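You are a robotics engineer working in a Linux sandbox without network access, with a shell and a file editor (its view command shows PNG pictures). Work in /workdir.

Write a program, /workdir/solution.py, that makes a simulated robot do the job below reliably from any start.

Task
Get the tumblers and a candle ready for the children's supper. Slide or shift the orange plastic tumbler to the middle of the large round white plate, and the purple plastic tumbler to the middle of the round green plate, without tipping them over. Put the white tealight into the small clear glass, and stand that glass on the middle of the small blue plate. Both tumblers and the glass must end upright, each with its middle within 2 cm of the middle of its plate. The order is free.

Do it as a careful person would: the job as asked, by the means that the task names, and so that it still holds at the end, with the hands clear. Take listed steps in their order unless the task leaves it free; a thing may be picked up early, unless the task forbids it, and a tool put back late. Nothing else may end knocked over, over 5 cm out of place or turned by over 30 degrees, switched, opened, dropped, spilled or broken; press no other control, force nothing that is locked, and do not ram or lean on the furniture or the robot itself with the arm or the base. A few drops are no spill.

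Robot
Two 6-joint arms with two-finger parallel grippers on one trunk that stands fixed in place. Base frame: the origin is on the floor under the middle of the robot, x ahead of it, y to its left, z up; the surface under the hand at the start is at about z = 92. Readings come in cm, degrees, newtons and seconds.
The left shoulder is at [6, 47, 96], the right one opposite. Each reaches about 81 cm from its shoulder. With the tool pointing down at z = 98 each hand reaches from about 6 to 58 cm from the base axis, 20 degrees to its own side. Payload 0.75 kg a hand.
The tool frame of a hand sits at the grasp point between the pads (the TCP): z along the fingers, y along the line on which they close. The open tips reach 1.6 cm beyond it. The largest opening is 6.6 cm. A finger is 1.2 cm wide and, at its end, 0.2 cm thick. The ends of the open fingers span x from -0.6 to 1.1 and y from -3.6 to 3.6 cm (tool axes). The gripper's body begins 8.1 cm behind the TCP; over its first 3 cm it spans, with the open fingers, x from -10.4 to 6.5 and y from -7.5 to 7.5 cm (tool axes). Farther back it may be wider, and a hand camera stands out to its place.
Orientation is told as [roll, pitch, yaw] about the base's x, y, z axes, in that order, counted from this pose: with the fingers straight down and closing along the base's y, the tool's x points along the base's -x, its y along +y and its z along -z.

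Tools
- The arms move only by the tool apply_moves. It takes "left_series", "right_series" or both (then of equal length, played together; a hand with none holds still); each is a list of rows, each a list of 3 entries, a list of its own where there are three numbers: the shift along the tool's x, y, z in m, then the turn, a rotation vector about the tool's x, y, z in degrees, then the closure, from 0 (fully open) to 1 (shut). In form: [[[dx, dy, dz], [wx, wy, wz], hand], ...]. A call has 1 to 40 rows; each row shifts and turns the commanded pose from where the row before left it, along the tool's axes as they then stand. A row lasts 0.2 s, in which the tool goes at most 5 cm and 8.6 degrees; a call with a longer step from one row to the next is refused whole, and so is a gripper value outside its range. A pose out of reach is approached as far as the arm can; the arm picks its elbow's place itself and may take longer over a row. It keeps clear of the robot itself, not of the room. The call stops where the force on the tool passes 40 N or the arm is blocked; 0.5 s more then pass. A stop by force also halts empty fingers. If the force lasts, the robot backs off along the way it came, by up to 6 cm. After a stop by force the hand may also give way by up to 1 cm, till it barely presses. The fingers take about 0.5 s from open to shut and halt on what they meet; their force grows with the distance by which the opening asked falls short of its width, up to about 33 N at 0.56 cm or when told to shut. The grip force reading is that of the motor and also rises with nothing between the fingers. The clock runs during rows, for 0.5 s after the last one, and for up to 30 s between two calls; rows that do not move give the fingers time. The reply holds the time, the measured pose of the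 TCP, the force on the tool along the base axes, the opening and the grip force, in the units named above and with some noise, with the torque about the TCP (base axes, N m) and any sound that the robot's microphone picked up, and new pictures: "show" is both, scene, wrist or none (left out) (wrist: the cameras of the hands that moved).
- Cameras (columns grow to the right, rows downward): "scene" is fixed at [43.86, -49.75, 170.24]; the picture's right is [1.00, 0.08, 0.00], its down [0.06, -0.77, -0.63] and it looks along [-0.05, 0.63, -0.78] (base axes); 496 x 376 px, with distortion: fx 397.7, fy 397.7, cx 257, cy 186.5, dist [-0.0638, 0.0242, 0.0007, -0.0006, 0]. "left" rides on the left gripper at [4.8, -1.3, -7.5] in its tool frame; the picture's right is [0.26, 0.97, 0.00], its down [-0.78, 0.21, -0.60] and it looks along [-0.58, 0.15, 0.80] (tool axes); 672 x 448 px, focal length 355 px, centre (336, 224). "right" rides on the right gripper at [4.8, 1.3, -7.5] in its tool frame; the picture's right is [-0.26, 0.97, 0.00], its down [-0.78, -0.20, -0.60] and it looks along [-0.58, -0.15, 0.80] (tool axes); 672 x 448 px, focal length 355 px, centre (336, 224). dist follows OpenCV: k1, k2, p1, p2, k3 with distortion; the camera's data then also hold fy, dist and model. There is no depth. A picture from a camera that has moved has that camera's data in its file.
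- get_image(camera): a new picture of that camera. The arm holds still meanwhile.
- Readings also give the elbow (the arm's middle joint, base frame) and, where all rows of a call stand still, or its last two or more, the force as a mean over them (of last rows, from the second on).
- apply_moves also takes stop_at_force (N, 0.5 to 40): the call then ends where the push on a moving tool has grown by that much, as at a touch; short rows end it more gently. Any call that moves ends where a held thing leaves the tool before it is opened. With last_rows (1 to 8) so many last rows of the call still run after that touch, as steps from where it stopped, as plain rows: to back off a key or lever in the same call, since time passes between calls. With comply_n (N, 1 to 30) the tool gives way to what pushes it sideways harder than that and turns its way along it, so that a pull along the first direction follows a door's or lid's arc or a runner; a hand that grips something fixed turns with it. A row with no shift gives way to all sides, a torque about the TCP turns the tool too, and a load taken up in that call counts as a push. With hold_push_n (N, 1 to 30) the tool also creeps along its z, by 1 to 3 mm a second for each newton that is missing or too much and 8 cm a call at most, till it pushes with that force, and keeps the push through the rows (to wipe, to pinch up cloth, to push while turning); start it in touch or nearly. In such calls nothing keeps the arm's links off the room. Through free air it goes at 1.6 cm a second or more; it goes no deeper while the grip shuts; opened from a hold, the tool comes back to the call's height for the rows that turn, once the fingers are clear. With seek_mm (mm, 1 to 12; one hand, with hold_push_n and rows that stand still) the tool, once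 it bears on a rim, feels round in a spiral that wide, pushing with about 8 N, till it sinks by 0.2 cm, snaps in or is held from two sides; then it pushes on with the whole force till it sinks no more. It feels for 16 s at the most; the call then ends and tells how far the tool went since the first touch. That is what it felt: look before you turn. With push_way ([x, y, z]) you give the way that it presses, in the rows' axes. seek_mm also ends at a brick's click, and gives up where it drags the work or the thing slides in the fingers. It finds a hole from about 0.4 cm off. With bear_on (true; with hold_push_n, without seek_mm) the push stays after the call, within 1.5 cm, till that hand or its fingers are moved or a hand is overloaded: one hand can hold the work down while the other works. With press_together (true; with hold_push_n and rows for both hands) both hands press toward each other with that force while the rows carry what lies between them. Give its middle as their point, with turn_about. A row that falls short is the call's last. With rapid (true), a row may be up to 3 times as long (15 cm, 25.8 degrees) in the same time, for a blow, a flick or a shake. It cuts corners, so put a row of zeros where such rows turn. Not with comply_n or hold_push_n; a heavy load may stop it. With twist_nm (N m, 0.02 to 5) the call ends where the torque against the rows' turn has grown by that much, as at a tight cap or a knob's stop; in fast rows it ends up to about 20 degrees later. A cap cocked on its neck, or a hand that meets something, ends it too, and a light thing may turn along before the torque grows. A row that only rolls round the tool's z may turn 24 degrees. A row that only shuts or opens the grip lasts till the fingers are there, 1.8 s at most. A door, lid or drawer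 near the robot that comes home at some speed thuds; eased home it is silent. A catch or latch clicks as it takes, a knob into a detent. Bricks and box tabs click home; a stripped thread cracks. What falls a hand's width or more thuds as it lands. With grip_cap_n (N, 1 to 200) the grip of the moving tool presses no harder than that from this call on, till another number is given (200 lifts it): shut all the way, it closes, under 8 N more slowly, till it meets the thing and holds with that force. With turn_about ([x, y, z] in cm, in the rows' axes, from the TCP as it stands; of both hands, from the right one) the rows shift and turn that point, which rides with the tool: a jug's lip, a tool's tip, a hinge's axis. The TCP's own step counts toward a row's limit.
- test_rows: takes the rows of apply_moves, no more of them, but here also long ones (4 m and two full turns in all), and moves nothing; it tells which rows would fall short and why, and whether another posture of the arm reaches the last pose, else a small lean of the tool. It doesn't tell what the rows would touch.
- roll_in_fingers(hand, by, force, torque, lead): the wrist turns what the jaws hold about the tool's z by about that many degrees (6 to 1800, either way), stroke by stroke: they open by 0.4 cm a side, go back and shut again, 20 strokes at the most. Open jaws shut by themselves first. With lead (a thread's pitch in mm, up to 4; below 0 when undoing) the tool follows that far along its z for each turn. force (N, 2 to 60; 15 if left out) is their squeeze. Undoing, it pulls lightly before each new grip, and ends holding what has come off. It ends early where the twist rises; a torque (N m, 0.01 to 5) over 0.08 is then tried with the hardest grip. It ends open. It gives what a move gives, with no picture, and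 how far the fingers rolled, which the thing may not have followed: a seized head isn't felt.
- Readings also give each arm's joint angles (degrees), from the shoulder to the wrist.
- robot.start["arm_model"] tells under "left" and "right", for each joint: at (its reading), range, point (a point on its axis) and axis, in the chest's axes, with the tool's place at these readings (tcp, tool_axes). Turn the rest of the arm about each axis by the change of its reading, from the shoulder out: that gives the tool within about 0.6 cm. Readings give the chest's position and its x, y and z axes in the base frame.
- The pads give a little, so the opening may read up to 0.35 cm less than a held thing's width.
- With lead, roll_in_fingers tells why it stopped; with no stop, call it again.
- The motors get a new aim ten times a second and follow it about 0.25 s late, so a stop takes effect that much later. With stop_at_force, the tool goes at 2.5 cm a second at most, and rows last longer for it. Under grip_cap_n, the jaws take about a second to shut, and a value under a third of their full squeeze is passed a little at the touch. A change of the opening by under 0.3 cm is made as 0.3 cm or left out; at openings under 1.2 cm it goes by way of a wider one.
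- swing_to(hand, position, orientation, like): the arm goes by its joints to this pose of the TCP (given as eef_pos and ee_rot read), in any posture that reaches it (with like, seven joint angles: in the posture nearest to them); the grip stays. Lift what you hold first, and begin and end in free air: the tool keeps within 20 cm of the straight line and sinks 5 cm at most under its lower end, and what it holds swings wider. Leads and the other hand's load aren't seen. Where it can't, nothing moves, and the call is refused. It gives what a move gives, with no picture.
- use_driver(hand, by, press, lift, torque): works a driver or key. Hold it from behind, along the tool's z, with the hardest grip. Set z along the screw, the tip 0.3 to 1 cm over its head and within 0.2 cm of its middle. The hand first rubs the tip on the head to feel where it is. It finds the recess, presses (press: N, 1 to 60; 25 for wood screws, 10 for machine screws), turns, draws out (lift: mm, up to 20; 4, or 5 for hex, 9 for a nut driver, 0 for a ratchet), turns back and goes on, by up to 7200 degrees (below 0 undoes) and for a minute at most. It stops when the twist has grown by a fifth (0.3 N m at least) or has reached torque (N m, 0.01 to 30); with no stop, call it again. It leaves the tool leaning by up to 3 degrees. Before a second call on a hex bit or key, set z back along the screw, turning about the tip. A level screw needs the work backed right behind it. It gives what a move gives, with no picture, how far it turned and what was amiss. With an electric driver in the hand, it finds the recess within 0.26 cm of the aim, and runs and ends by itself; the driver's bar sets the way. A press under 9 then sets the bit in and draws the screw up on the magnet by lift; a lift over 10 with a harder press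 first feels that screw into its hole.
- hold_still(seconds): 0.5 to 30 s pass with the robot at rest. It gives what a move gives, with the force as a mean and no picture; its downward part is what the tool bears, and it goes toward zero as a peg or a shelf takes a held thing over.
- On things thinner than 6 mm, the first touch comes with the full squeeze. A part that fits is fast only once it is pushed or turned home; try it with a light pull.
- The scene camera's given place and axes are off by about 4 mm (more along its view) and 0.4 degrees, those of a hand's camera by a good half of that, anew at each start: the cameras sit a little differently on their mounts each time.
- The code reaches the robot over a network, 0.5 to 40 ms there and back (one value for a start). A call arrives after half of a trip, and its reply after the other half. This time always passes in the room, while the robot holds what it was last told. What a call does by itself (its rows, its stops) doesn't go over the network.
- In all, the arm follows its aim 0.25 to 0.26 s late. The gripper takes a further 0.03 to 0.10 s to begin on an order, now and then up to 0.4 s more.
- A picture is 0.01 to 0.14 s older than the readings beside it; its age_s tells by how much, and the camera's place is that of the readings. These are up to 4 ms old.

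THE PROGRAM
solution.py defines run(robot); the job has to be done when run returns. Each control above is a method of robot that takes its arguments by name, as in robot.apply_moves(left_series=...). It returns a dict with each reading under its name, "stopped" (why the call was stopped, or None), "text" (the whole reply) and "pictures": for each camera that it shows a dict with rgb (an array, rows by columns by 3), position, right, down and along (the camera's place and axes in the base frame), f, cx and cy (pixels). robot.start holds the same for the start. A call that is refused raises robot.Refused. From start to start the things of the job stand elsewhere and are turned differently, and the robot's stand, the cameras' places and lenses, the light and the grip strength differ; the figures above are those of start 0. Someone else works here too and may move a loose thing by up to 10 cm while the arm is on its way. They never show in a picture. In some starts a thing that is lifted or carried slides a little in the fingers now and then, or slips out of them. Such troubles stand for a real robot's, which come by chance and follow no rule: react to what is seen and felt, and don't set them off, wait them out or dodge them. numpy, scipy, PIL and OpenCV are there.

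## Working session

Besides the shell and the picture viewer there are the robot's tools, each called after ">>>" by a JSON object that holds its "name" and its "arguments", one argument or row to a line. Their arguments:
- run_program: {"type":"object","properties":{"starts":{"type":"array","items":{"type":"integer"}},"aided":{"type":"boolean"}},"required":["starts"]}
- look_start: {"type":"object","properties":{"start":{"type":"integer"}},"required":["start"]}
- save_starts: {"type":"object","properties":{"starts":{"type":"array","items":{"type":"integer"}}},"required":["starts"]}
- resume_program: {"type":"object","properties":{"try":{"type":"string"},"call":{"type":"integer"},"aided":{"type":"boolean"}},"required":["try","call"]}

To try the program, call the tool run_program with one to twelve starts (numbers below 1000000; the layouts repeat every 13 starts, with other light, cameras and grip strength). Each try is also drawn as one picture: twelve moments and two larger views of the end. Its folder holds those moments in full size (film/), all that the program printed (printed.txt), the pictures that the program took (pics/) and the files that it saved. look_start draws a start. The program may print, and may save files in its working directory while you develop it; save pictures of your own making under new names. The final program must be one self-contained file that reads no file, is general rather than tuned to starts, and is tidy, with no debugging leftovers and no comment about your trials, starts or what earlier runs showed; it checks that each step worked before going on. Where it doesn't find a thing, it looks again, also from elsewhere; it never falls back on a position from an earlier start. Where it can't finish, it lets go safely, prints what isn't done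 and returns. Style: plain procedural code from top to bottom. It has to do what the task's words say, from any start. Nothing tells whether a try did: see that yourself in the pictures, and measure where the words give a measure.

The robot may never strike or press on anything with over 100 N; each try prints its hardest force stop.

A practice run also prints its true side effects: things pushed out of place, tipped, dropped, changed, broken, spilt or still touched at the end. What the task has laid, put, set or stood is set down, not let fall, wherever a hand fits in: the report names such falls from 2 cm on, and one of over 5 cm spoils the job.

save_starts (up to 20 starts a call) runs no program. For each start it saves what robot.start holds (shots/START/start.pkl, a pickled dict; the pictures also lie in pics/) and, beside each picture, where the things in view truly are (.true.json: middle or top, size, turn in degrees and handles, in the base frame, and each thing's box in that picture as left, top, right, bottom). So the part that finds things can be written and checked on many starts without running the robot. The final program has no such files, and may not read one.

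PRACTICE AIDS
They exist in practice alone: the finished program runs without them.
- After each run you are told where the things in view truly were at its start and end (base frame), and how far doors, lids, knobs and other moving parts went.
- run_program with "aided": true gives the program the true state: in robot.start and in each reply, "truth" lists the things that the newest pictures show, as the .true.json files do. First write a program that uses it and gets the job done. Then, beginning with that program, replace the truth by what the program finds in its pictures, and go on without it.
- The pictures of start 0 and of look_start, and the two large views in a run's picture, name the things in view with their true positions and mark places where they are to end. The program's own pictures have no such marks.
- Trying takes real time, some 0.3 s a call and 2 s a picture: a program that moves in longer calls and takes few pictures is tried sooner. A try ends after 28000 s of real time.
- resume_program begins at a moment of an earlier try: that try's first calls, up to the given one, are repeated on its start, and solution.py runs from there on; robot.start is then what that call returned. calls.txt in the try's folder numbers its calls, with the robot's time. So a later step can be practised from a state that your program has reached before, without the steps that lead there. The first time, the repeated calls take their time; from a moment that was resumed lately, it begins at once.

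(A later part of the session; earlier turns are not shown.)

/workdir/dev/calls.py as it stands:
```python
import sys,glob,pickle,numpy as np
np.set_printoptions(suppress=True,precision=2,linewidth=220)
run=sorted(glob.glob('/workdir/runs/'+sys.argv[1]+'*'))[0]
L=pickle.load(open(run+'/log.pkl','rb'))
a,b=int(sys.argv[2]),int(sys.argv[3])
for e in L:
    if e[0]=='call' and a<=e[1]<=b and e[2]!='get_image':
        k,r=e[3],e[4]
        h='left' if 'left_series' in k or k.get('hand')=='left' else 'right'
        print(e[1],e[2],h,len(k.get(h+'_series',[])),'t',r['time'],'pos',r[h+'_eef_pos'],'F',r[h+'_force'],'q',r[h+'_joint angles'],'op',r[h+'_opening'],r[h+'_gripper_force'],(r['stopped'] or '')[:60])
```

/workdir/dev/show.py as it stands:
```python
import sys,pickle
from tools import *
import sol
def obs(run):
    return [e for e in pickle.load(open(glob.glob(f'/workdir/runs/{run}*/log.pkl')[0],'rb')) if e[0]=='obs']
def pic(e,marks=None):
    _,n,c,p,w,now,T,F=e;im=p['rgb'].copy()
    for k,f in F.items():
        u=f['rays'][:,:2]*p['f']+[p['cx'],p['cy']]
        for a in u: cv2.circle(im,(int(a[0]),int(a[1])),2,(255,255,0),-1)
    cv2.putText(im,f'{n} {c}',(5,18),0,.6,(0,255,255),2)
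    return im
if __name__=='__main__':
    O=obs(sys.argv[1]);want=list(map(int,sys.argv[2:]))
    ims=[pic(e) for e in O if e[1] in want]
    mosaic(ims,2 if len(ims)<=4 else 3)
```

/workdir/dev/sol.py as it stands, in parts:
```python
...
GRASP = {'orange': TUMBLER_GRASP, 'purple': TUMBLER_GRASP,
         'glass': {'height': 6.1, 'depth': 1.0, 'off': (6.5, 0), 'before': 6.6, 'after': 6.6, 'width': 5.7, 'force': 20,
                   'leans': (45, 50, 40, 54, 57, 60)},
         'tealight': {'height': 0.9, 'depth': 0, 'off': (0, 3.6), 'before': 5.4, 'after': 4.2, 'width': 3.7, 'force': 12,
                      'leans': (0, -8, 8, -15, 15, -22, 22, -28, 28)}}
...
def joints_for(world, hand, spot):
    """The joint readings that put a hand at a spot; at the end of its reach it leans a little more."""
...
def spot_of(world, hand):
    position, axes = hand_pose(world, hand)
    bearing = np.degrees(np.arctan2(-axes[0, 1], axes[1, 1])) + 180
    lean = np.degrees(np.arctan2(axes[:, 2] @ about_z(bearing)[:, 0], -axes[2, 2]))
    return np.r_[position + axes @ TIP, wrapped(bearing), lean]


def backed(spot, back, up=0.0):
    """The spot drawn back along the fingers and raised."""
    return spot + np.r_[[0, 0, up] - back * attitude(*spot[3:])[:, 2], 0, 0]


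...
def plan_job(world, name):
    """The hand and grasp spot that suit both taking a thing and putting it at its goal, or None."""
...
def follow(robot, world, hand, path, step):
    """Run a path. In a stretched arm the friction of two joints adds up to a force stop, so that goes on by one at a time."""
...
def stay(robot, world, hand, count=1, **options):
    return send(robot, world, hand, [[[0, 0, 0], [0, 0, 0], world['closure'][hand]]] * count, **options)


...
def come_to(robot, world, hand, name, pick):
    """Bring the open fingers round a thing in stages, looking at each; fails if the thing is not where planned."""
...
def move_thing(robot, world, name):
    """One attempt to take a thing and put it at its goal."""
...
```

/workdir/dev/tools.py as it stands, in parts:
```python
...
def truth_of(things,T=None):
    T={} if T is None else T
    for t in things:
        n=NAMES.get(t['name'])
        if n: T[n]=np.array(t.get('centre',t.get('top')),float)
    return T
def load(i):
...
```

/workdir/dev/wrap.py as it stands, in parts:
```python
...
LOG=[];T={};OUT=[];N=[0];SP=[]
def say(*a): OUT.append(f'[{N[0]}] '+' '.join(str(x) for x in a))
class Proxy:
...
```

View /workdir/runs/008_start5/film.png

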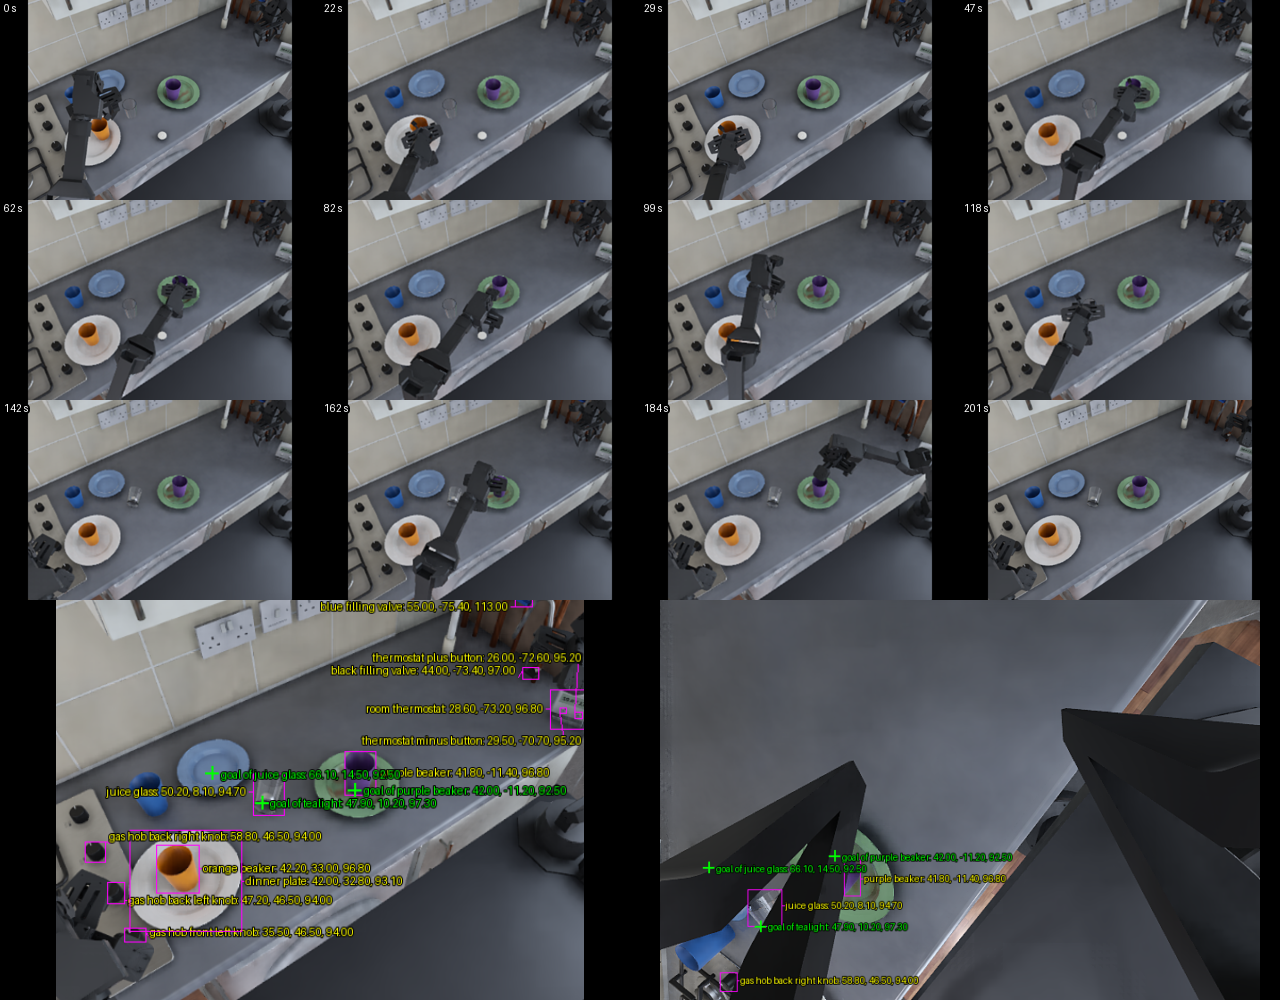

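```bash
cd /workdir/dev && python3 calls.py 008_start5 75 82; ls ../runs/008_start5 ../runs/008_start5/film; grep -h "STOPPED" ../runs/008_*/dbg.txt; grep -h -B2 -A3 "STOPPED" ../runs/008_start1/dbg.txt | cut -c1-200; grep -h "load" ../runs/008_*/dbg.txt; grep NONE t9.out;  rm -f m.png; python3 show.py 008_start5 75 82 84 86; python3 - <<'EOF'
import pickle,numpy as np
L=pickle.load(open('/workdir/runs/008_start5/log.pkl','rb'))
for e in L:
    if e[0]=='call' and e[1] in (79,80): print(e[4]['text'][-700:]); print(e[4].get('truth'))
EOF
```

```text
75 apply_moves left 1 t 126.3 pos [42.21, 15.35, 100.39] F [-8.3, 8.9, -1.8] q [45.2, 1.5, 0.0, 109.8, -21.4, 27.9, -143.1] op 6.55 0.0 
76 apply_moves left 6 t 128.4 pos [43.94, 14.58, 98.21] F [-9.6, 8.9, 1.3] q [44.4, 6.3, 0.0, 108.2, -24.1, 24.9, -141.3] op 6.55 0.1 
77 apply_moves left 4 t 130.1 pos [44.14, 14.57, 98.27] F [-8.6, 5.7, 0.9] q [44.3, 6.5, 0.0, 107.9, -24.2, 25.0, -141.1] op 5.71 17.6 
78 apply_moves left 5 t 131.7 pos [43.99, 14.46, 100.76] F [0.9, -1.7, -11.8] q [44.3, 5.0, 0.0, 104.0, -18.3, 31.1, -147.0] op 5.71 17.8 
79 apply_moves left 2 t 133.6 pos [44.21, 14.34, 102.52] F [3.0, -2.8, 2.4] q [44.1, 3.6, 0.0, 103.4, -18.1, 30.5, -147.9] op 2.75 0.0 stopped in row 2 (left hand): the held thing left the tool; 
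80 apply_moves left 2 t 134.7 pos [44.22, 14.35, 102.52] F [3.3, -2.3, 3.4] q [44.1, 3.6, 0.0, 103.4, -18.2, 30.5, -147.6] op 6.61 0.1 
81 apply_moves left 7 t 136.7 pos [40.11, 16.56, 106.44] F [12.2, -11.0, 0.3] q [46.1, -6.0, 0.0, 106.6, -16.4, 38.0, -149.4] op 6.61 0.1 
82 apply_moves left 1 t 137.4 pos [40.08, 16.57, 106.43] F [10.9, -10.6, 1.8] q [46.1, -6.0, 0.0, 106.6, -16.3, 38.0, -149.4] op 6.61 0.1 
../runs/008_start5:
calls.txt
dbg.txt
film
film.png
log.pkl
pics
printed.txt
solution.py

../runs/008_start5/film:
00_0s.png
01_22s.png
02_29s.png
03_47s.png
04_62s.png
05_82s.png
06_99s.png
07_118s.png
08_142s.png
09_162s.png
10_184s.png
11_201s.png
[11] STOPPED apply_moves stopped in row 1 (left hand): the force on the tool passed its limit at 40 N (the readings are from after the stop); the commanded pose is now the measured one
[79] STOPPED apply_moves stopped in row 2 (left hand): the held thing left the tool; the commanded pose is now the measured one
[9] look_at [] {'orange', 'tealight', 'white'} t 24.5
[10] travel ['left'] True t 27.4
[11] STOPPED apply_moves stopped in row 1 (left hand): the force on the tool passed its limit at 40 N (the readings are from after the stop); the commanded pose is now the measured one
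[11] text ['stops so far: 1, the hardest at 40 N', 'stopped in row 1 (left hand): the force on the tool passed its limit at 40 N (the readings are from after the stop); the commanded pose is now the m
[11]   obs left wh(0.47,1.00)[0.2,-0.9,-0.1] bl(0.31,1.00)[0.2,-1.1,-0.0] or(0.50,0.95)[0.1,-0.9,0.5] sp(0.36,0.87)[0.3,-1.0,0.0] [0.4, -0.1, -0.1, -1.7, -2.2, 3.2, -0.3, -0.6, 0.5]
[11] look_at [] {'orange', 'spare', 'blue', 'white'} t 28.0
[16]   load [0.97 0.01 2.4 ] -> [ 0.94 -0.01  2.42] False op 5.68 9.1
[34]   load [0.91 0.12 2.29] -> [0.9  0.05 2.38] False op 5.68 8.2
[54]   load [ 0.   -0.02  0.82] -> [0.11 0.09 0.76] True op 3.67 9.2
[76]   load [0.82 0.05 5.56] -> [ 0.88 -0.05  5.47] True op 5.63 19.0
[37]   load [1.   0.01 2.29] -> [ 1.09 -0.01  2.33] False op 5.76 8.3
[56]   load [0.86 0.   2.27] -> [ 0.85 -0.05  2.28] False op 5.82 8.7
[75]   load [0.07 0.01 0.82] -> [ 0.14 -0.04  1.03] True op 3.67 11.2
[102]   load [ 0.74 -0.03  5.22] -> [0.93 0.05 5.19] True op 5.59 17.2
[16]   load [0.7  0.05 1.96] -> [0.68 0.08 1.95] False op 5.57 9.4
[39]   load [ 0.62 -0.13  2.12] -> [ 0.54 -0.19  2.14] False op 5.76 8.8
[59]   load [-0.08  0.06  0.56] -> [-0.    0.09  0.67] True op 3.67 9.7
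[81]   load [ 0.6  -0.04  5.08] -> [0.56 0.05 5.08] True op 5.62 19.3
[17]   load [0.89 0.21 2.34] -> [0.85 0.23 2.35] False op 5.8 8.6
[37]   load [0.97 0.02 2.31] -> [ 0.97 -0.09  2.37] False op 5.85 8.0
[59]   load [ 0.01 -0.08  0.86] -> [0.07 0.02 0.96] True op 3.64 10.6
[14]   load [ 0.88 -0.07  2.31] -> [ 0.83 -0.01  2.3 ] False op 5.62 8.7
[33]   load [0.88 0.03 2.39] -> [0.88 0.03 2.47] False op 5.66 9.4
[52]   load [0.16 0.02 0.71] -> [0.19 0.08 0.73] True op 3.67 10.9
[75]   load [ 0.78 -0.17  5.37] -> [ 0.76 -0.04  5.45] True op 5.66 19.3
[22]   load [ 0.9  -0.02  2.37] -> [ 0.91 -0.02  2.32] False op 5.84 9.0
[47]   load [ 0.6  -0.08  1.94] -> [ 0.61 -0.13  1.93] False op 5.84 9.5
[65]   load [-0.03  0.02  0.53] -> [ 0.04 -0.02  0.53] True op 3.61 10.0
[85]   load [ 0.97 -0.1   5.57] -> [ 1.11 -0.06  5.48] True op 5.61 19.8
0 glass te[41.4  9.6] gl[51.3 -2.8] ['NONE', 'l[-60.  50.] 1.2']
.39, 0.14]
left_opening: 2.75
left_gripper_force: 0.0
left_joint angles: [44.1, 3.6, 0.0, 103.4, -18.1, 30.5, -147.9]
left_elbow: [11.59, 41.52, 125.6]
right_eef_pos: [30.12, -46.95, 115.45]
right_ee_rot: [0.1, 1.1, 0.2]
right_force: [-0.1, -0.1, -0.9]
right_wrist_torque: [-0.01, 0.01, 0.02]
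right_opening: 6.61
right_gripper_force: 0.0
right_joint angles: [0.0, -18.8, 0.0, 91.1, 0.1, 108.9, -0.2]
right_elbow: [1.98, -47.0, 126.31]
left joints allow a turn about the tool's z of: [20.0, -320.0]
chest position: [-0.02, 0.0, 96.01]
chest axes: [[1.0, 0.0, 0.0], [0.0, 1.0, 0.0], [0.0, 0.0, 1.0]]
stopped in row 2 (left hand): the held thing left the tool; the commanded pose is now the measured one
[{'name': 'orange beaker', 'centre': [42.2, 33.0, 96.8], 'size': [7.0, 6.7, 8.5], 'yaw': -91.0, 'tilt': 0, 'foot_top_z': [92.5, 101.0]}, {'name': 'purple beaker', 'centre': [41.8, -11.4, 96.8], 'size': [7.0, 6.7, 8.5], 'yaw': -90.0, 'tilt': 0, 'foot_top_z': [92.5, 101.0]}, {'name': 'tealight', 'centre': [49.3, 9.1, 94.2], 'size': [3.8, 3.7, 1.5], 'yaw': 47.0, 'tilt': 90, 'foot_top_z': [91.7, 96.7]}, {'name': 'juice glass', 'centre': [50.3, 8.3, 94.7], 'size': [6.0, 5.8, 8.0], 'yaw': -131.0, 'tilt': 87, 'foot_top_z': [90.6, 98.9]}, {'name': 'side plate4', 'top': [66.1, 14.5, 92.5], 'size': [8.3, 8.3], 'yaw': 8.0}, {'name': 'dinner plate', 'centre': [42.0, 32.8, 93.1], 'size': [23.0, 23.0, 2.2], 'yaw': -90.0, 'tilt': 0, 'foot_top_z': [92.0, 94.2]}, {'name': 'side plate', 'centre': [66.1, 14.5, 93.1], 'size': [17.6, 17.6, 2.2], 'yaw': 8.0, 'tilt': 0, 'foot_top_z': [92.0, 94.2]}, {'name': 'green plate', 'centre': [42.0, -11.2, 93.1], 'size': [20.0, 20.0, 2.2], 'yaw': -90.0, 'tilt': 0, 'foot_top_z': [92.0, 94.2]}, {'name': 'blue beaker', 'centre': [64.0, 30.8, 96.3], 'size': [7.0, 6.7, 8.5], 'yaw': -90.0, 'tilt': 0, 'foot_top_z': [92.0, 100.5]}, {'name': 'washing machine program dial', 'centre': [26.4, 8.4, 78.5], 'handles': [[26.2, 8.4, 78.5]], 'moves': 'turns', 'axis': [1.0, 0.0, 0.0], 'pivot': [27.4, 8.4, 78.5], 'now': 0.0, 'shut_open': [0.0, 315.0]}, {'name': 'washing machine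 soap drawer', 'centre': [33.5, 26.6, 77.1], 'handles': [[25.6, 26.2, 74.5]], 'moves': 'slides', 'axis': [-1.0, 0.0, 0.0], 'now': 0.0, 'shut_open': [0.0, 18.0]}, {'name': 'thermostat minus button', 'centre': [29.5, -70.7, 95.2], 'handles': [[29.4, -70.5, 95.2]], 'moves': 'slides', 'axis': [0.47, -0.88, 0.0], 'now': -0.0, 'shut_open': [0.0, 0.2]}, {'name': 'room thermostat', 'centre': [28.6, -73.2, 96.8], 'size': [10.0, 5.5, 9.5], 'yaw': -152.0, 'tilt': 0, 'foot_top_z': [92.0, 101.5]}, {'name': 'thermostat plus button', 'centre': [26.0, -72.6, 95.2], 'handles': [[25.9, -72.3, 95.2]], 'moves': 'slides', 'axis': [0.47, -0.88, 0.0], 'now': -0.0, 'shut_open': [0.0, 0.2]}, {'name': 'gas hob back left knob', 'centre': [47.2, 46.5, 94.0], 'handles': [[47.2, 46.5, 94.3]], 'moves': 'turns', 'axis': [0.0, 0.0, -1.0], 'pivot': [47.2, 46.5, 92.6], 'now': 0.0, 'shut_open': [0.0, 160.0]}, {'name': 'black filling valve', 'centre': [44.0, -73.4, 97.0], 'handles': [[44.0, -73.2, 97.0]], 'moves': 'turns', 'axis': [0.0, 1.0, 0.0], 'pivot': [44.0, -74.4, 97.0], 'now': 0.0, 'shut_open': [0.0, 90.0]}]
left_mean force: [0.64, 0.19, 0.9]
left_wrist_torque: [0.26, 0.35, 0.15]
left_opening: 6.61
left_gripper_force: 0.1
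left_joint angles: [44.1, 3.6, 0.0, 103.4, -18.2, 30.5, -147.6]
left_elbow: [11.59, 41.52, 125.6]
right_eef_pos: [30.12, -46.95, 115.45]
right_ee_rot: [0.1, 1.1, 0.2]
right_force: [-0.8, -0.4, -0.1]
right_mean force: [-0.08, 0.09, -0.03]
right_wrist_torque: [-0.01, -0.01, -0.02]
right_opening: 6.61
right_gripper_force: 0.0
right_joint angles: [0.0, -18.8, 0.0, 91.1, 0.1, 108.9, -0.2]
right_elbow: [1.98, -47.0, 126.31]
left joints allow a turn about the tool's z of: [20.0, -320.0]
chest position: [-0.02, 0.0, 96.01]
chest axes: [[1.0, 0.0, 0.0], [0.0, 1.0, 0.0], [0.0, 0.0, 1.0]]
[{'name': 'orange beaker', 'centre': [42.2, 33.0, 96.8], 'size': [7.0, 6.7, 8.5], 'yaw': -91.0, 'tilt': 0, 'foot_top_z': [92.5, 101.0]}, {'name': 'purple beaker', 'centre': [41.8, -11.4, 96.8], 'size': [7.0, 6.7, 8.5], 'yaw': -90.0, 'tilt': 0, 'foot_top_z': [92.5, 101.0]}, {'name': 'tealight', 'centre': [49.2, 9.1, 94.2], 'size': [3.8, 3.7, 1.5], 'yaw': 47.0, 'tilt': 90, 'foot_top_z': [91.7, 96.7]}, {'name': 'juice glass', 'centre': [50.2, 8.2, 94.7], 'size': [6.0, 5.8, 8.0], 'yaw': -130.0, 'tilt': 87, 'foot_top_z': [90.5, 98.9]}, {'name': 'side plate4', 'top': [66.1, 14.5, 92.5], 'size': [8.3, 8.3], 'yaw': 8.0}, {'name': 'dinner plate', 'centre': [42.0, 32.8, 93.1], 'size': [23.0, 23.0, 2.2], 'yaw': -90.0, 'tilt': 0, 'foot_top_z': [92.0, 94.2]}, {'name': 'side plate', 'centre': [66.1, 14.5, 93.1], 'size': [17.6, 17.6, 2.2], 'yaw': 8.0, 'tilt': 0, 'foot_top_z': [92.0, 94.2]}, {'name': 'green plate', 'centre': [42.0, -11.2, 93.1], 'size': [20.0, 20.0, 2.2], 'yaw': -90.0, 'tilt': 0, 'foot_top_z': [92.0, 94.2]}, {'name': 'blue beaker', 'centre': [64.0, 30.8, 96.3], 'size': [7.0, 6.7, 8.5], 'yaw': -90.0, 'tilt': 0, 'foot_top_z': [92.0, 100.5]}, {'name': 'washing machine program dial', 'centre': [26.4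, 8.4, 78.5], 'handles': [[26.2, 8.4, 78.5]], 'moves': 'turns', 'axis': [1.0, 0.0, 0.0], 'pivot': [27.4, 8.4, 78.5], 'now': 0.0, 'shut_open': [0.0, 315.0]}, {'name': 'washing machine soap drawer', 'centre': [33.5, 26.6, 77.1], 'handles': [[25.6, 26.2, 74.5]], 'moves': 'slides', 'axis': [-1.0, 0.0, 0.0], 'now': 0.0, 'shut_open': [0.0, 18.0]}, {'name': 'thermostat minus button', 'centre': [29.5, -70.7, 95.2], 'handles': [[29.4, -70.5, 95.2]], 'moves': 'slides', 'axis': [0.47, -0.88, 0.0], 'now': -0.0, 'shut_open': [0.0, 0.2]}, {'name': 'room thermostat', 'centre': [28.6, -73.2, 96.8], 'size': [10.0, 5.5, 9.5], 'yaw': -152.0, 'tilt': 0, 'foot_top_z': [92.0, 101.5]}, {'name': 'thermostat plus button', 'centre': [26.0, -72.6, 95.2], 'handles': [[25.9, -72.3, 95.2]], 'moves': 'slides', 'axis': [0.47, -0.88, 0.0], 'now': -0.0, 'shut_open': [0.0, 0.2]}, {'name': 'gas hob back left knob', 'centre': [47.2, 46.5, 94.0], 'handles': [[47.2, 46.5, 94.3]], 'moves': 'turns', 'axis': [0.0, 0.0, -1.0], 'pivot': [47.2, 46.5, 92.6], 'now': 0.0, 'shut_open': [0.0, 160.0]}, {'name': 'black filling valve', 'centre': [44.0, -73.4, 97.0], 'handles': [[44.0, -73.2, 97.0]], 'moves': 'turns', 'axis': [0.0, 1.0, 0.0], 'pivot': [44.0, -74.4, 97.0], 'now': 0.0, 'shut_open': [0.0, 90.0]}]
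```

View /workdir/dev/m.png

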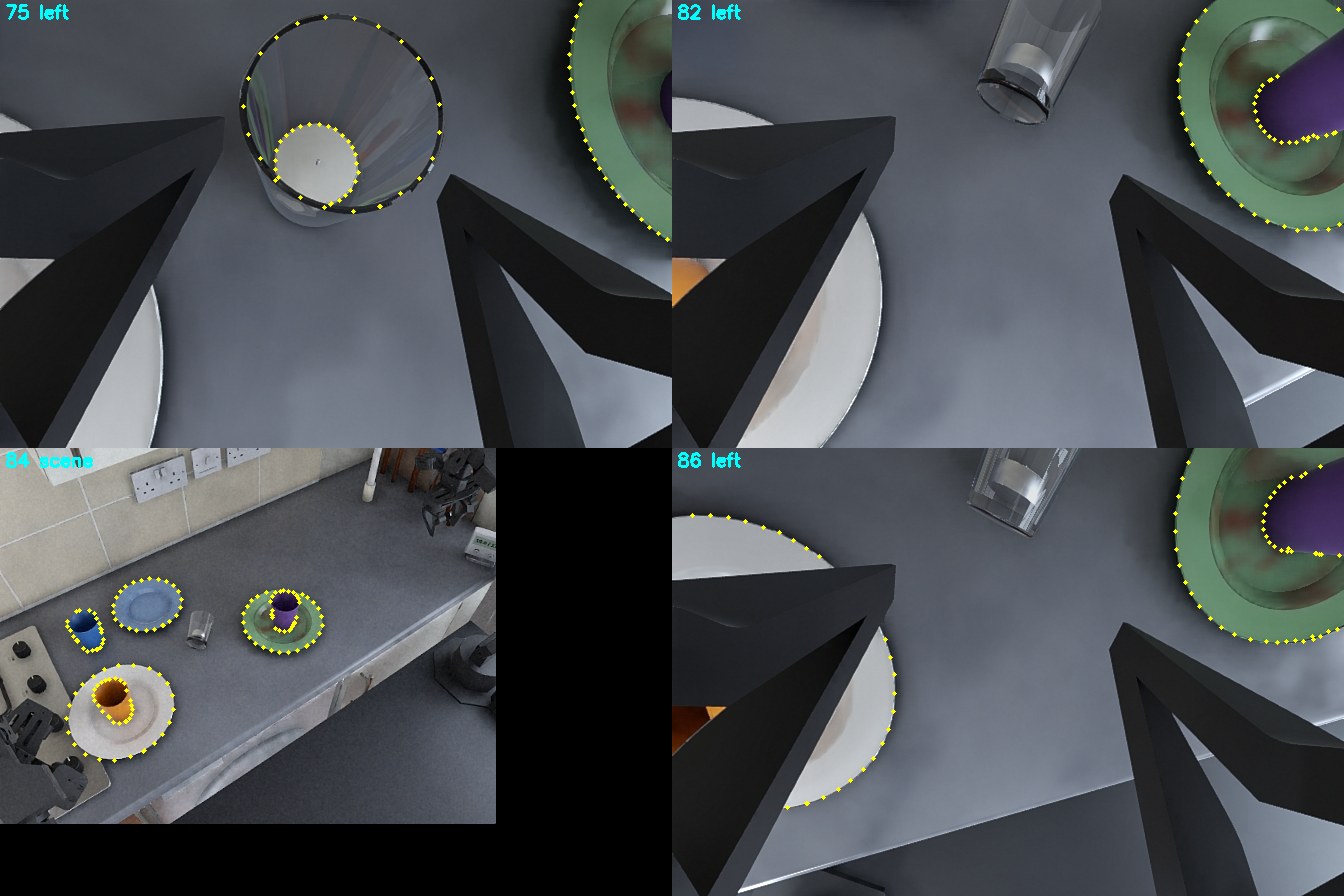

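```bash
cd /workdir/dev && cat > moved.py <<'EOF'
import sys,glob,pickle,numpy as np
from tools import *
# list true displacements of things that were not in the hand
for run in sorted(sum([glob.glob('/workdir/runs/'+a+'*') for a in sys.argv[1:]],[])):
    L=pickle.load(open(run+'/log.pkl','rb'));T={};out=[];held=0
    for e in L:
        if e[0]=='obs' and e[1]==0: T=dict(e[6])
        if e[0]=='call' and e[4].get('truth'):
            r=e[4];now=max(r.get('left_gripper_force',0),r.get('right_gripper_force',0))>3
            for n,c in truth_of(r['truth']).items():
                if n in T and np.linalg.norm(c[:2]-T[n][:2])>0.7 and not now and not held: out.append((e[1],n,(c-T[n]).round(1).tolist()))
                T[n]=c
            held=now
    print(run[-12:],out)
EOF
python3 moved.py 005 007 008; sed -n 1,30p ../runs/008_start1/dbg.txt | cut -c1-210; python3 calls.py 008_start1 8 12
```

```text
s/005_start3 [(106, 'tealight', [4.0, 15.8, -4.9]), (106, 'glass', [1.1, 9.9, -5.2]), (107, 'glass', [0.6, -0.4, 0.0])]
s/007_start0 [(4, 'orange', [-0.4, 3.0, 0.0])]
s/007_start2 [(4, 'orange', [0.2, 2.8, 0.0])]
s/007_start3 []
s/008_start0 []
s/008_start1 [(8, 'orange', [-1.3, 5.5, 0.0])]
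s/008_start4 []
s/008_start5 []
s/008_start6 []
s/008_start7 []
[0]   obs scene wh(0.89,0.89)[-0.0,-1.3,0.0] gr(0.97,0.97)[-0.1,-1.8,-0.0] bl(1.00,1.00)[0.1,-1.6,-0.0] or(0.97,0.97)[-0.0,-1.5,0.5] pu(0.83,0.83)[-0.1,-1.9,0.5] sp(0.83,0.83)[64.1,0.7,92.0] te(0.97,0.97)[-0.0,
[0]   obs left  [0.0, 0.0, 0.0, 0.0, 0.0, 0.0, 0.0, 0.0, 0.0]
[0]   obs right gr(0.78,0.88)[0.1,-1.4,-0.0] bl(0.61,1.00)[0.2,-1.3,-0.0] pu(1.00,1.00)[0.1,-1.3,0.5] te(0.47,1.00)[0.1,-1.2,0.0] [-0.2, -0.1, -0.0, 0.1, 0.7, 0.6, 0.1, -1.0, 0.1]
[3] travel ['right'] True t 6.1
[4] text ['taken']
[4]   obs scene wh(0.89,0.97)[0.1,-1.0,0.0] gr(0.97,0.97)[0.1,-1.5,-0.0] bl(1.00,1.00)[0.2,-1.4,-0.0] or(1.00,1.00)[0.1,-1.2,0.5] pu(0.81,0.81)[0.1,-1.5,0.5] sp(0.83,0.83)[64.3,1.0,92.0] te(0.92,0.92)[0.1,-1.4,
[5] travel ['right'] True t 12.0
[6]   obs right wh(0.69,1.00)[0.1,-1.0,-0.1] or(0.61,0.81)[-0.0,-1.0,0.5] sp(0.42,1.00)[0.2,-1.0,0.0] te(1.00,1.00)[0.0,-1.1,0.0] [-0.4, -0.0, -0.1, 1.5, 0.6, 0.5, 0.3, -1.3, 0.1]
[6] look_at [] {'orange', 'spare', 'tealight', 'white'} t 12.7
[7] travel ['right'] True t 18.1
[8] travel ['left'] True t 23.8
[9]   obs left wh(0.75,1.00)[0.2,-0.8,-0.1] or(0.47,0.89)[-0.1,-1.0,0.5] te(0.33,1.00)[0.1,-1.0,0.0] [-0.3, -0.0, -0.0, -0.3, -1.3, 2.7, -0.2, -0.9, 0.4]
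[9] look_at [] {'orange', 'tealight', 'white'} t 24.5
[10] travel ['left'] True t 27.4
[11] STOPPED apply_moves stopped in row 1 (left hand): the force on the tool passed its limit at 40 N (the readings are from after the stop); the commanded pose is now the measured one
[11] text ['stops so far: 1, the hardest at 40 N', 'stopped in row 1 (left hand): the force on the tool passed its limit at 40 N (the readings are from after the stop); the commanded pose is now the measured on
[11]   obs left wh(0.47,1.00)[0.2,-0.9,-0.1] bl(0.31,1.00)[0.2,-1.1,-0.0] or(0.50,0.95)[0.1,-0.9,0.5] sp(0.36,0.87)[0.3,-1.0,0.0] [0.4, -0.1, -0.1, -1.7, -2.2, 3.2, -0.3, -0.6, 0.5]
[11] look_at [] {'orange', 'spare', 'blue', 'white'} t 28.0
[12] text ['stops so far: 1, the hardest at 40 N']
[12] travel ['left'] True t 31.3
[13] text ['stops so far: 1, the hardest at 40 N']
[13]   obs left wh(0.50,1.00)[0.2,-0.9,-0.1] or(0.72,1.00)[0.1,-0.9,0.6] [0.5, -0.0, -0.0, -1.7, -2.3, 3.3, -0.5, -0.7, 0.5]
[13] look_at [] {'orange', 'white'} t 32.0
[14] text ['stops so far: 1, the hardest at 40 N']
[14] travel ['left'] True t 37.2
[15] text ['stops so far: 1, the hardest at 40 N']
[15] travel ['right'] True t 40.7
[16] text ['stops so far: 1, the hardest at 40 N']
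[16]   obs right wh(0.28,1.00)[0.2,-0.9,-0.1] gr(0.28,1.00)[0.0,-1.2,-0.0] bl(0.39,1.00)[0.2,-1.2,-0.0] or(0.47,1.00)[0.2,-0.9,0.6] [-0.5, -0.1, -0.1, 1.2, 0.7, 0.6, 0.2, -1.1, 0.1]
[16] look_at [] {'orange', 'green', 'blue', 'white'} t 41.4
8 apply_moves left 26 t 23.8 pos [44.53, -0.1, 105.94] F [-15.1, 25.4, -9.4] q [60.8, 45.9, 0.0, 26.1, -32.4, 88.6, -124.2] op 6.6 0.0 
9 apply_moves left 1 t 24.5 pos [44.55, -0.15, 105.94] F [-13.6, 26.7, -9.5] q [60.9, 46.1, 0.0, 25.9, -32.5, 88.6, -124.3] op 6.6 0.1 
10 apply_moves left 9 t 27.4 pos [52.72, 4.77, 109.29] F [26.1, -27.0, 14.0] q [45.2, 39.8, 0.0, 29.9, -10.2, 76.6, -162.2] op 6.6 0.1 
11 apply_moves left 1 t 28.0 pos [52.74, 4.71, 109.11] F [16.1, -17.0, 11.4] q [45.2, 39.7, 0.0, 30.5, -10.0, 76.1, -162.2] op 6.6 0.1 stopped in row 1 (left hand): the force on the tool passed i
12 apply_moves left 8 t 31.3 pos [35.23, 2.08, 109.82] F [15.1, -26.6, 10.9] q [59.5, 27.9, 0.0, 44.5, -7.0, 91.0, -163.6] op 6.6 0.1 
```

```bash
cd /workdir/dev && cat > res.py <<'EOF'
import pickle,glob,traceback,numpy as np
import sol,wrap
from wrap import *
def restore(robot,run,call):
    L=pickle.load(open(glob.glob(f'/workdir/runs/{run}*/log.pkl')[0],'rb'))
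    e=[e for e in L if e[0]=='obs' and e[1]<=call][-1]
    w=e[4];w['now']=robot.start;T.update(e[6]);N[0]=call
    fresh=getattr(sol,'WORLD_EXTRA',{})
    for k,v in fresh.items(): w.setdefault(k,v)
    return w
def harness(robot,run,call,body):
    t=time.time();p=Proxy(robot)
    try: body(p,restore(robot,run,call))
    except Exception: say(traceback.format_exc());print(traceback.format_exc()[-600:])
    open('dbg.txt','w').write('\n'.join(OUT)+'\n');pickle.dump(LOG,open('log.pkl','wb'))
    print('real',round(time.time()-t),[l[:90] for l in OUT if 'STOPPED' in l])
EOF
cat > ../solution.py <<'EOF'
import sys
sys.path.insert(0,'/workdir/dev')
from res import *
def body(robot,w):
    sol.GRASP['glass'].update(force=8)
    sol.move_thing(robot,w,'glass')
def run(robot): harness(robot,'008_start5',71,body)
EOF
```

```text
(no output)
```

>>> {"name": "resume_program", "arguments": {
  "try": "008_start5",
  "call": 71,
  "aided": true
}}

```text
start 5: the program ran to its end; ended at 144 s after 16 calls; force stops 0; side effects: juice glass1 tipped; juice glass was let fall 4 cm into its place; picture: runs/009_start5/film.png
truly, at the start (base frame, cm): orange beaker middle [42.0, 28.3, 96.8], turned -90.0 degrees; plate5 top [42.0, 32.8, 92.5], turned -90.0 degrees; purple beaker middle [42.0, -7.9, 96.8], turned -90.0 degrees; tealight middle [27.1, 8.2, 92.7], turned 72.0 degrees; juice glass middle [44.4, 13.2, 96.0], turned -101.0 degrees; side plate4 top [66.1, 14.5, 92.5], turned 8.0 degrees; dinner plate middle [42.0, 32.8, 93.1], turned -90.0 degrees; gas hob front left knob middle [35.5, 46.5, 94.0], turned to 0.0 degrees (shut 0.0, open 160.0); thermostat minus button middle [29.5, -70.7, 95.2], slid to -0.0 (shut 0.0, open 0.2); room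 thermostat middle [28.6, -73.2, 96.8], turned -152.0 degrees; thermostat plus button middle [26.0, -72.6, 95.2], slid to -0.0 (shut 0.0, open 0.2); gas hob back left knob middle [47.2, 46.5, 94.0], turned to 0.0 degrees (shut 0.0, open 160.0); black filling valve middle [44.0, -73.4, 97.0], turned to 0.0 degrees (shut 0.0, open 90.0); blue filling valve middle [55.0, -75.4, 113.0], turned to 0.0 degrees (shut 0.0, open 90.0); blue beaker middle [64.0, 30.8, 96.3], turned -90.0 degrees; gas hob back right knob middle [58.8, 46.5, 94.0], turned to 0.0 degrees (shut 0.0, open 160.0)
truly, at the end (base frame, cm): orange beaker middle [42.2, 33.0, 96.8], turned -91.0 degrees; purple beaker middle [41.8, -11.4, 96.8], turned -90.0 degrees; dirty plate top [42.0, -11.2, 92.5], turned -90.0 degrees; juice glass middle [49.2, 7.6, 94.7], turned -139.0 degrees; side plate4 top [66.1, 14.5, 92.5], turned 8.0 degrees; dinner plate middle [42.0, 32.8, 93.1], turned -90.0 degrees; side plate middle [66.1, 14.5, 93.1], turned 8.0 degrees; green plate middle [42.0, -11.2, 93.1], turned -90.0 degrees; blue beaker middle [64.0, 30.8, 96.3], turned -90.0 degrees; thermostat minus button middle [29.5, -70.7, 95.2], slid to -0.0 (shut 0.0, open 0.2); washing machine program dial middle [26.4, 8.4, 78.5], turned to 0.0 degrees (shut 0.0, open 315.0); washing machine soap drawer middle [33.5, 26.6, 77.1], slid to 0.0 (shut 0.0, open 18.0); room thermostat middle [28.6, -73.2, 96.8], turned -152.0 degrees; thermostat plus button middle [26.0, -72.6, 95.2], slid to -0.0 (shut 0.0, open 0.2); gas hob front left knob middle [35.5, 46.5, 94.0], turned to 0.0 degrees (shut 0.0, open 160.0); gas hob back left knob middle [47.2, 46.5, 94.0], turned to 0.0 degrees (shut 0.0, open 160.0)
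truly, parts that move: gas hob front left knob turns from 0 (shut) to 160 (open) degrees: 0 at the start, 0 to 0 on the way, 0 at the end; thermostat minus button slides from 0 (shut) to 2 (open) mm: -0 at the start, -0 to -0 on the way, -0 at the end; thermostat plus button slides from 0 (shut) to 2 (open) mm: -0 at the start, -0 to -0 on the way, -0 at the end; gas hob back left knob turns from 0 (shut) to 160 (open) degrees: 0 at the start, 0 to 0 on the way, 0 at the end; black filling valve turns from 0 (shut) to 90 (open) degrees: 0 at the start, 0 to 0 on the way, 0 at the end; blue filling valve turns from 0 (shut) to 90 (open) degrees: 0 at the start, 0 to 0 on the way, 0 at the end; gas hob back right knob turns from 0 (shut) to 160 (open) degrees: 0 at the start, 0 to 0 on the way, 0 at the end; washing machine soap drawer slides from 0 (shut) to 180 (open) mm: 0 at the start, 0 to 0 on the way, 0 at the end
real 83 ['[84] STOPPED apply_moves stopped in row 2 (left hand): the held thing left the tool; the c']
```

```bash
cd /workdir/dev && cat > tr.py <<'EOF'
import sys,glob,pickle,numpy as np
run=sorted(glob.glob('/workdir/runs/'+sys.argv[1]+'*'))[0];name=sys.argv[2]
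for e in pickle.load(open(run+'/log.pkl','rb')):
    if e[0]=='call' and e[2]!='get_image' and (len(sys.argv)<4 or int(sys.argv[3])<=e[1]<=int(sys.argv[4])):
        k,r=e[3],e[4];h='left' if 'left_series' in k or k.get('hand')=='left' else 'right'
        print(e[1],r['time'],r[h+'_eef_pos'],r[h+'_opening'],r[h+'_gripper_force'],[(t['centre'],t['tilt'],t['yaw']) for t in r.get('truth',[]) if t['name'] in name.split(',')],(r['stopped'] or '')[:50])
EOF
python3 tr.py 009 'juice glass'; cat > ../solution.py <<'EOF'
import sys
sys.path.insert(0,'/workdir/dev')
from res import *
def body(robot,w):
    sol.GRASP['glass'].update(force=12,height=3.4,leans=(40,))
    sol.move_thing(robot,w,'glass')
def run(robot): harness(robot,'008_start5',71,body)
EOF
```

```text
72 122.9 [39.34, 17.2, 106.65] 6.55 0.1 [([44.4, 13.2, 96.0], 0, -101.0)] 
73 123.7 [39.32, 17.21, 106.64] 6.55 0.1 [([44.4, 13.2, 96.0], 0, -101.0)] 
74 126.0 [39.86, 16.73, 103.22] 6.55 0.1 [([44.4, 13.2, 96.0], 0, -101.0)] 
75 126.7 [39.84, 16.71, 103.18] 6.55 0.0 [([44.4, 13.2, 96.0], 0, -101.0)] 
76 128.8 [42.09, 15.42, 100.38] 6.55 0.0 [([44.4, 13.2, 96.0], 0, -101.0)] 
77 129.7 [42.24, 15.48, 100.23] 6.55 0.2 [([44.4, 13.2, 96.0], 0, -101.0)] 
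78 130.6 [42.1, 15.4, 100.17] 6.55 0.0 [([44.4, 13.2, 96.0], 0, -101.0)] 
79 131.5 [42.22, 15.47, 100.28] 6.55 0.1 [([44.4, 13.2, 96.0], 0, -101.0)] 
80 132.2 [42.24, 15.47, 100.32] 6.55 0.1 [([44.4, 13.2, 96.0], 0, -101.0)] 
81 134.6 [43.91, 14.52, 98.5] 6.55 0.0 [([44.4, 13.2, 96.0], 0, -101.0)] 
82 136.5 [44.02, 14.46, 98.51] 5.74 8.4 [([44.4, 13.1, 96.0], 0, -101.0)] 
83 138.1 [43.89, 14.37, 101.12] 5.74 8.7 [([44.3, 13.2, 98.6], 1, -101.0)] 
84 140.2 [44.06, 14.33, 102.73] 3.91 0.0 [([49.1, 7.6, 94.7], 87, -139.0)] stopped in row 2 (left hand): the held thing left 
85 141.4 [44.07, 14.31, 102.74] 6.61 0.1 [([49.1, 7.6, 94.7], 87, -139.0)] 
86 143.3 [39.94, 16.5, 106.65] 6.61 0.0 [([49.2, 7.7, 94.7], 87, -139.0)] 
87 144.0 [39.87, 16.51, 106.64] 6.61 0.1 [([49.2, 7.6, 94.7], 87, -139.0)] 
```

>>> {"name": "resume_program", "arguments": {
  "try": "008_start5",
  "call": 71,
  "aided": true
}}

```text
start 5: the program ran to its end; ended at 155 s after 24 calls; force stops 0; side effects: none; picture: runs/010_start5/film.png
truly, at the start (base frame, cm): orange beaker middle [42.0, 28.3, 96.8], turned -90.0 degrees; plate5 top [42.0, 32.8, 92.5], turned -90.0 degrees; purple beaker middle [42.0, -7.9, 96.8], turned -90.0 degrees; tealight middle [27.1, 8.2, 92.7], turned 72.0 degrees; juice glass middle [44.4, 13.2, 96.0], turned -101.0 degrees; side plate4 top [66.1, 14.5, 92.5], turned 8.0 degrees; dinner plate middle [42.0, 32.8, 93.1], turned -90.0 degrees; gas hob front left knob middle [35.5, 46.5, 94.0], turned to 0.0 degrees (shut 0.0, open 160.0); thermostat minus button middle [29.5, -70.7, 95.2], slid to -0.0 (shut 0.0, open 0.2); room thermostat middle [28.6, -73.2, 96.8], turned -152.0 degrees; thermostat plus button middle [26.0, -72.6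, 95.2], slid to -0.0 (shut 0.0, open 0.2); gas hob back left knob middle [47.2, 46.5, 94.0], turned to 0.0 degrees (shut 0.0, open 160.0); black filling valve middle [44.0, -73.4, 97.0], turned to 0.0 degrees (shut 0.0, open 90.0); blue filling valve middle [55.0, -75.4, 113.0], turned to 0.0 degrees (shut 0.0, open 90.0); blue beaker middle [64.0, 30.8, 96.3], turned -90.0 degrees; gas hob back right knob middle [58.8, 46.5, 94.0], turned to 0.0 degrees (shut 0.0, open 160.0)
truly, at the end (base frame, cm): orange beaker middle [42.2, 33.0, 96.8], turned -91.0 degrees; purple beaker middle [41.8, -11.4, 96.8], turned -90.0 degrees; tealight middle [66.3, 14.7, 94.1], turned 82.0 degrees; juice glass middle [66.2, 14.6, 96.5], turned -92.0 degrees; side plate middle [66.1, 14.5, 93.1], turned 8.0 degrees; blue beaker middle [64.0, 30.8, 96.3], turned -90.0 degrees; dinner plate middle [42.0, 32.8, 93.1], turned -90.0 degrees; gas hob back right knob middle [58.8, 46.5, 94.0], turned to 0.0 degrees (shut 0.0, open 160.0); thermostat minus button middle [29.5, -70.7, 95.2], slid to -0.0 (shut 0.0, open 0.2); gas hob front right knob middle [70.5, 46.5, 94.0], turned to 0.0 degrees (shut 0.0, open 160.0); room thermostat middle [28.6, -73.2, 96.8], turned -152.0 degrees; left middle socket switch middle [83.1, -1.3, 117.0], turned to -7.0 degrees (shut -7.0, open 7.0); thermostat plus button middle [26.0, -72.6, 95.2], slid to -0.0 (shut 0.0, open 0.2); right middle socket switch middle [83.1, -3.1, 117.0], turned to -7.0 degrees (shut -7.0, open 7.0); gas hob back left knob middle [47.2, 46.5, 94.0], turned to 0.0 degrees (shut 0.0, open 160.0); green plate middle [42.0, -11.2, 93.1], turned -90.0 degrees
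truly, parts that move: gas hob front left knob turns from 0 (shut) to 160 (open) degrees: 0 at the start, 0 to 0 on the way, 0 at the end; thermostat minus button slides from 0 (shut) to 2 (open) mm: -0 at the start, -0 to -0 on the way, -0 at the end; thermostat plus button slides from 0 (shut) to 2 (open) mm: -0 at the start, -0 to -0 on the way, -0 at the end; gas hob back left knob turns from 0 (shut) to 160 (open) degrees: 0 at the start, 0 to 0 on the way, 0 at the end; black filling valve turns from 0 (shut) to 90 (open) degrees: 0 at the start, 0 to 0 on the way, 0 at the end; blue filling valve turns from 0 (shut) to 90 (open) degrees: 0 at the start, 0 to 0 on the way, 0 at the end; gas hob back right knob turns from 0 (shut) to 160 (open) degrees: 0 at the start, 0 to 0 on the way, 0 at the end; washing machine soap drawer slides from 0 (shut) to 180 (open) mm: 0 at the start, 0 to 0 on the way, 0 at the end
real 124 []
```

```bash
cd /workdir/dev && python3 tr.py 010 'juice glass'; grep PLAN ../runs/010*/dbg.txt
```

```text
72 121.8 [39.33, 17.06, 106.67] 6.55 0.1 [([44.4, 13.2, 96.0], 0, -101.0)] 
73 122.5 [39.32, 17.05, 106.68] 6.55 0.0 [([44.4, 13.2, 96.0], 0, -101.0)] 
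74 125.2 [40.38, 16.37, 101.26] 6.55 0.1 [([44.4, 13.2, 96.0], 0, -101.0)] 
75 126.2 [40.04, 16.55, 100.2] 6.55 0.1 [([44.4, 13.2, 96.0], 0, -101.0)] 
76 127.0 [39.95, 16.52, 100.05] 6.55 0.1 [([44.4, 13.2, 96.0], 0, -101.0)] 
77 128.8 [42.46, 15.31, 98.18] 6.55 0.2 [([44.4, 13.2, 96.0], 0, -101.0)] 
78 129.7 [42.29, 15.21, 97.8] 6.55 0.0 [([44.4, 13.2, 96.0], 0, -101.0)] 
79 130.6 [42.41, 15.37, 97.93] 6.55 0.0 [([44.4, 13.2, 96.0], 0, -101.0)] 
80 131.3 [42.45, 15.39, 97.95] 6.55 0.1 [([44.4, 13.2, 96.0], 0, -101.0)] 
81 132.6 [42.31, 15.37, 97.64] 6.55 0.0 [([44.4, 13.2, 96.0], 0, -101.0)] 
82 133.5 [42.32, 15.18, 97.97] 6.55 0.0 [([44.4, 13.2, 96.0], 0, -101.0)] 
83 134.3 [42.32, 15.15, 98.02] 6.55 0.0 [([44.4, 13.2, 96.0], 0, -101.0)] 
84 136.6 [43.84, 14.11, 95.88] 6.55 0.0 [([44.4, 13.2, 96.0], 0, -101.0)] 
85 137.5 [44.03, 14.42, 95.56] 6.55 0.1 [([44.4, 13.2, 96.0], 0, -101.0)] 
86 139.4 [44.04, 14.47, 95.53] 5.36 10.0 [([44.4, 13.2, 96.0], 0, -101.0)] 
87 141.0 [44.06, 14.49, 98.21] 5.36 9.3 [([44.5, 13.3, 98.7], 1, -101.0)] 
88 141.9 [44.08, 14.24, 99.13] 5.36 10.4 [([44.5, 13.1, 99.6], 0, -101.0)] 
89 147.0 [65.28, 15.45, 99.78] 5.36 9.7 [([65.8, 14.5, 100.2], 1, -91.0)] 
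90 147.7 [65.33, 15.46, 99.85] 5.36 10.6 [([65.9, 14.5, 100.3], 1, -91.0)] 
91 149.9 [65.58, 15.56, 96.43] 5.36 10.0 [([66.1, 14.6, 96.9], 0, -91.0)] 
92 151.0 [65.7, 15.58, 96.02] 5.36 10.0 [([66.2, 14.6, 96.5], 0, -92.0)] 
93 152.1 [65.63, 15.65, 95.78] 6.57 0.1 [([66.2, 14.6, 96.5], 0, -92.0)] 
94 154.0 [61.92, 17.01, 100.33] 6.57 0.0 [([66.2, 14.6, 96.5], 0, -92.0)] 
95 154.8 [61.86, 17.0, 100.24] 6.57 0.0 [([66.2, 14.6, 96.5], 0, -92.0)] 
[71] PLAN glass ('left', array([ 45.67,  12.46,  94.7 , -30.  ,  40.  ]), array([-44.,  21.,  95.,  18.,  27., 147.]))
```

```bash
cd /workdir/dev && cat > ../solution.py <<'EOF'
import sys
sys.path.insert(0,'/workdir/dev')
from res import *
def body(robot,w):
    hand,pick=sol.plan_job(w,'glass')
    sol.come_to(robot,w,hand,'glass',pick)
    w['closure'][hand]=1.0
    sol.stay(robot,w,hand,4,grip_cap_n=20)
    s=sol.spot_of(w,hand)
    for up in np.arange(0.6,7,0.6):
        if not sol.follow(robot,w,hand,[sol.joints_for(w,hand,sol.backed(s,0,up))],0.4): break
def run(robot): harness(robot,'008_start5',71,body)
EOF
```

```text
(no output)
```

>>> {"name": "resume_program", "arguments": {
  "try": "008_start5",
  "call": 71,
  "aided": true
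}}

```text
start 5: the program ran to its end; ended at 144 s after 19 calls; force stops 0; side effects: juice glass1 is still touched; picture: runs/011_start5/film.png
truly, at the start (base frame, cm): orange beaker middle [42.0, 28.3, 96.8], turned -90.0 degrees; plate5 top [42.0, 32.8, 92.5], turned -90.0 degrees; purple beaker middle [42.0, -7.9, 96.8], turned -90.0 degrees; tealight middle [27.1, 8.2, 92.7], turned 72.0 degrees; juice glass middle [44.4, 13.2, 96.0], turned -101.0 degrees; side plate4 top [66.1, 14.5, 92.5], turned 8.0 degrees; dinner plate middle [42.0, 32.8, 93.1], turned -90.0 degrees; gas hob front left knob middle [35.5, 46.5, 94.0], turned to 0.0 degrees (shut 0.0, open 160.0); thermostat minus button middle [29.5, -70.7, 95.2], slid to -0.0 (shut 0.0, open 0.2); room thermostat middle [28.6, -73.2, 96.8], turned -152.0 degrees; thermostat plus button middle [26.0, -72.6, 95.2], slid to -0.0 (shut 0.0, open 0.2); gas hob back left knob middle [47.2, 46.5, 94.0], turned to 0.0 degrees (shut 0.0, open 160.0); black filling valve middle [44.0, -73.4, 97.0], turned to 0.0 degrees (shut 0.0, open 90.0); blue filling valve middle [55.0, -75.4, 113.0], turned to 0.0 degrees (shut 0.0, open 90.0); blue beaker middle [64.0, 30.8, 96.3], turned -90.0 degrees; gas hob back right knob middle [58.8, 46.5, 94.0], turned to 0.0 degrees (shut 0.0, open 160.0)
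truly, at the end (base frame, cm): orange beaker middle [42.2, 33.0, 96.8], turned -91.0 degrees; purple beaker middle [41.8, -11.4, 96.8], turned -90.0 degrees; tealight middle [44.6, 13.1, 100.4], turned 73.0 degrees; juice glass middle [44.5, 13.0, 102.8], turned -101.0 degrees; side plate4 top [66.1, 14.5, 92.5], turned 8.0 degrees; dinner plate middle [42.0, 32.8, 93.1], turned -90.0 degrees; side plate middle [66.1, 14.5, 93.1], turned 8.0 degrees; green plate middle [42.0, -11.2, 93.1], turned -90.0 degrees; blue beaker middle [64.0, 30.8, 96.3], turned -90.0 degrees; thermostat minus button middle [29.5, -70.7, 95.2], slid to -0.0 (shut 0.0, open 0.2); room thermostat middle [28.6, -73.2, 96.8], turned -152.0 degrees; washing machine program dial middle [26.4, 8.4, 78.5], turned to 0.0 degrees (shut 0.0, open 315.0); washing machine soap drawer middle [33.5, 26.6, 77.1], slid to 0.0 (shut 0.0, open 18.0); thermostat plus button middle [26.0, -72.6, 95.2], slid to -0.0 (shut 0.0, open 0.2); black filling valve middle [44.0, -73.4, 97.0], turned to 0.0 degrees (shut 0.0, open 90.0); gas hob back left knob middle [47.2, 46.5, 94.0], turned to 0.0 degrees (shut 0.0, open 160.0)
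truly, parts that move: gas hob front left knob turns from 0 (shut) to 160 (open) degrees: 0 at the start, 0 to 0 on the way, 0 at the end; thermostat minus button slides from 0 (shut) to 2 (open) mm: -0 at the start, -0 to -0 on the way, -0 at the end; thermostat plus button slides from 0 (shut) to 2 (open) mm: -0 at the start, -0 to -0 on the way, -0 at the end; gas hob back left knob turns from 0 (shut) to 160 (open) degrees: 0 at the start, 0 to 0 on the way, 0 at the end; black filling valve turns from 0 (shut) to 90 (open) degrees: 0 at the start, 0 to 0 on the way, 0 at the end; blue filling valve turns from 0 (shut) to 90 (open) degrees: 0 at the start, 0 to 0 on the way, 0 at the end; gas hob back right knob turns from 0 (shut) to 160 (open) degrees: 0 at the start, 0 to 0 on the way, 0 at the end; washing machine soap drawer slides from 0 (shut) to 180 (open) mm: 0 at the start, 0 to 0 on the way, 0 at the end
real 86 []
```

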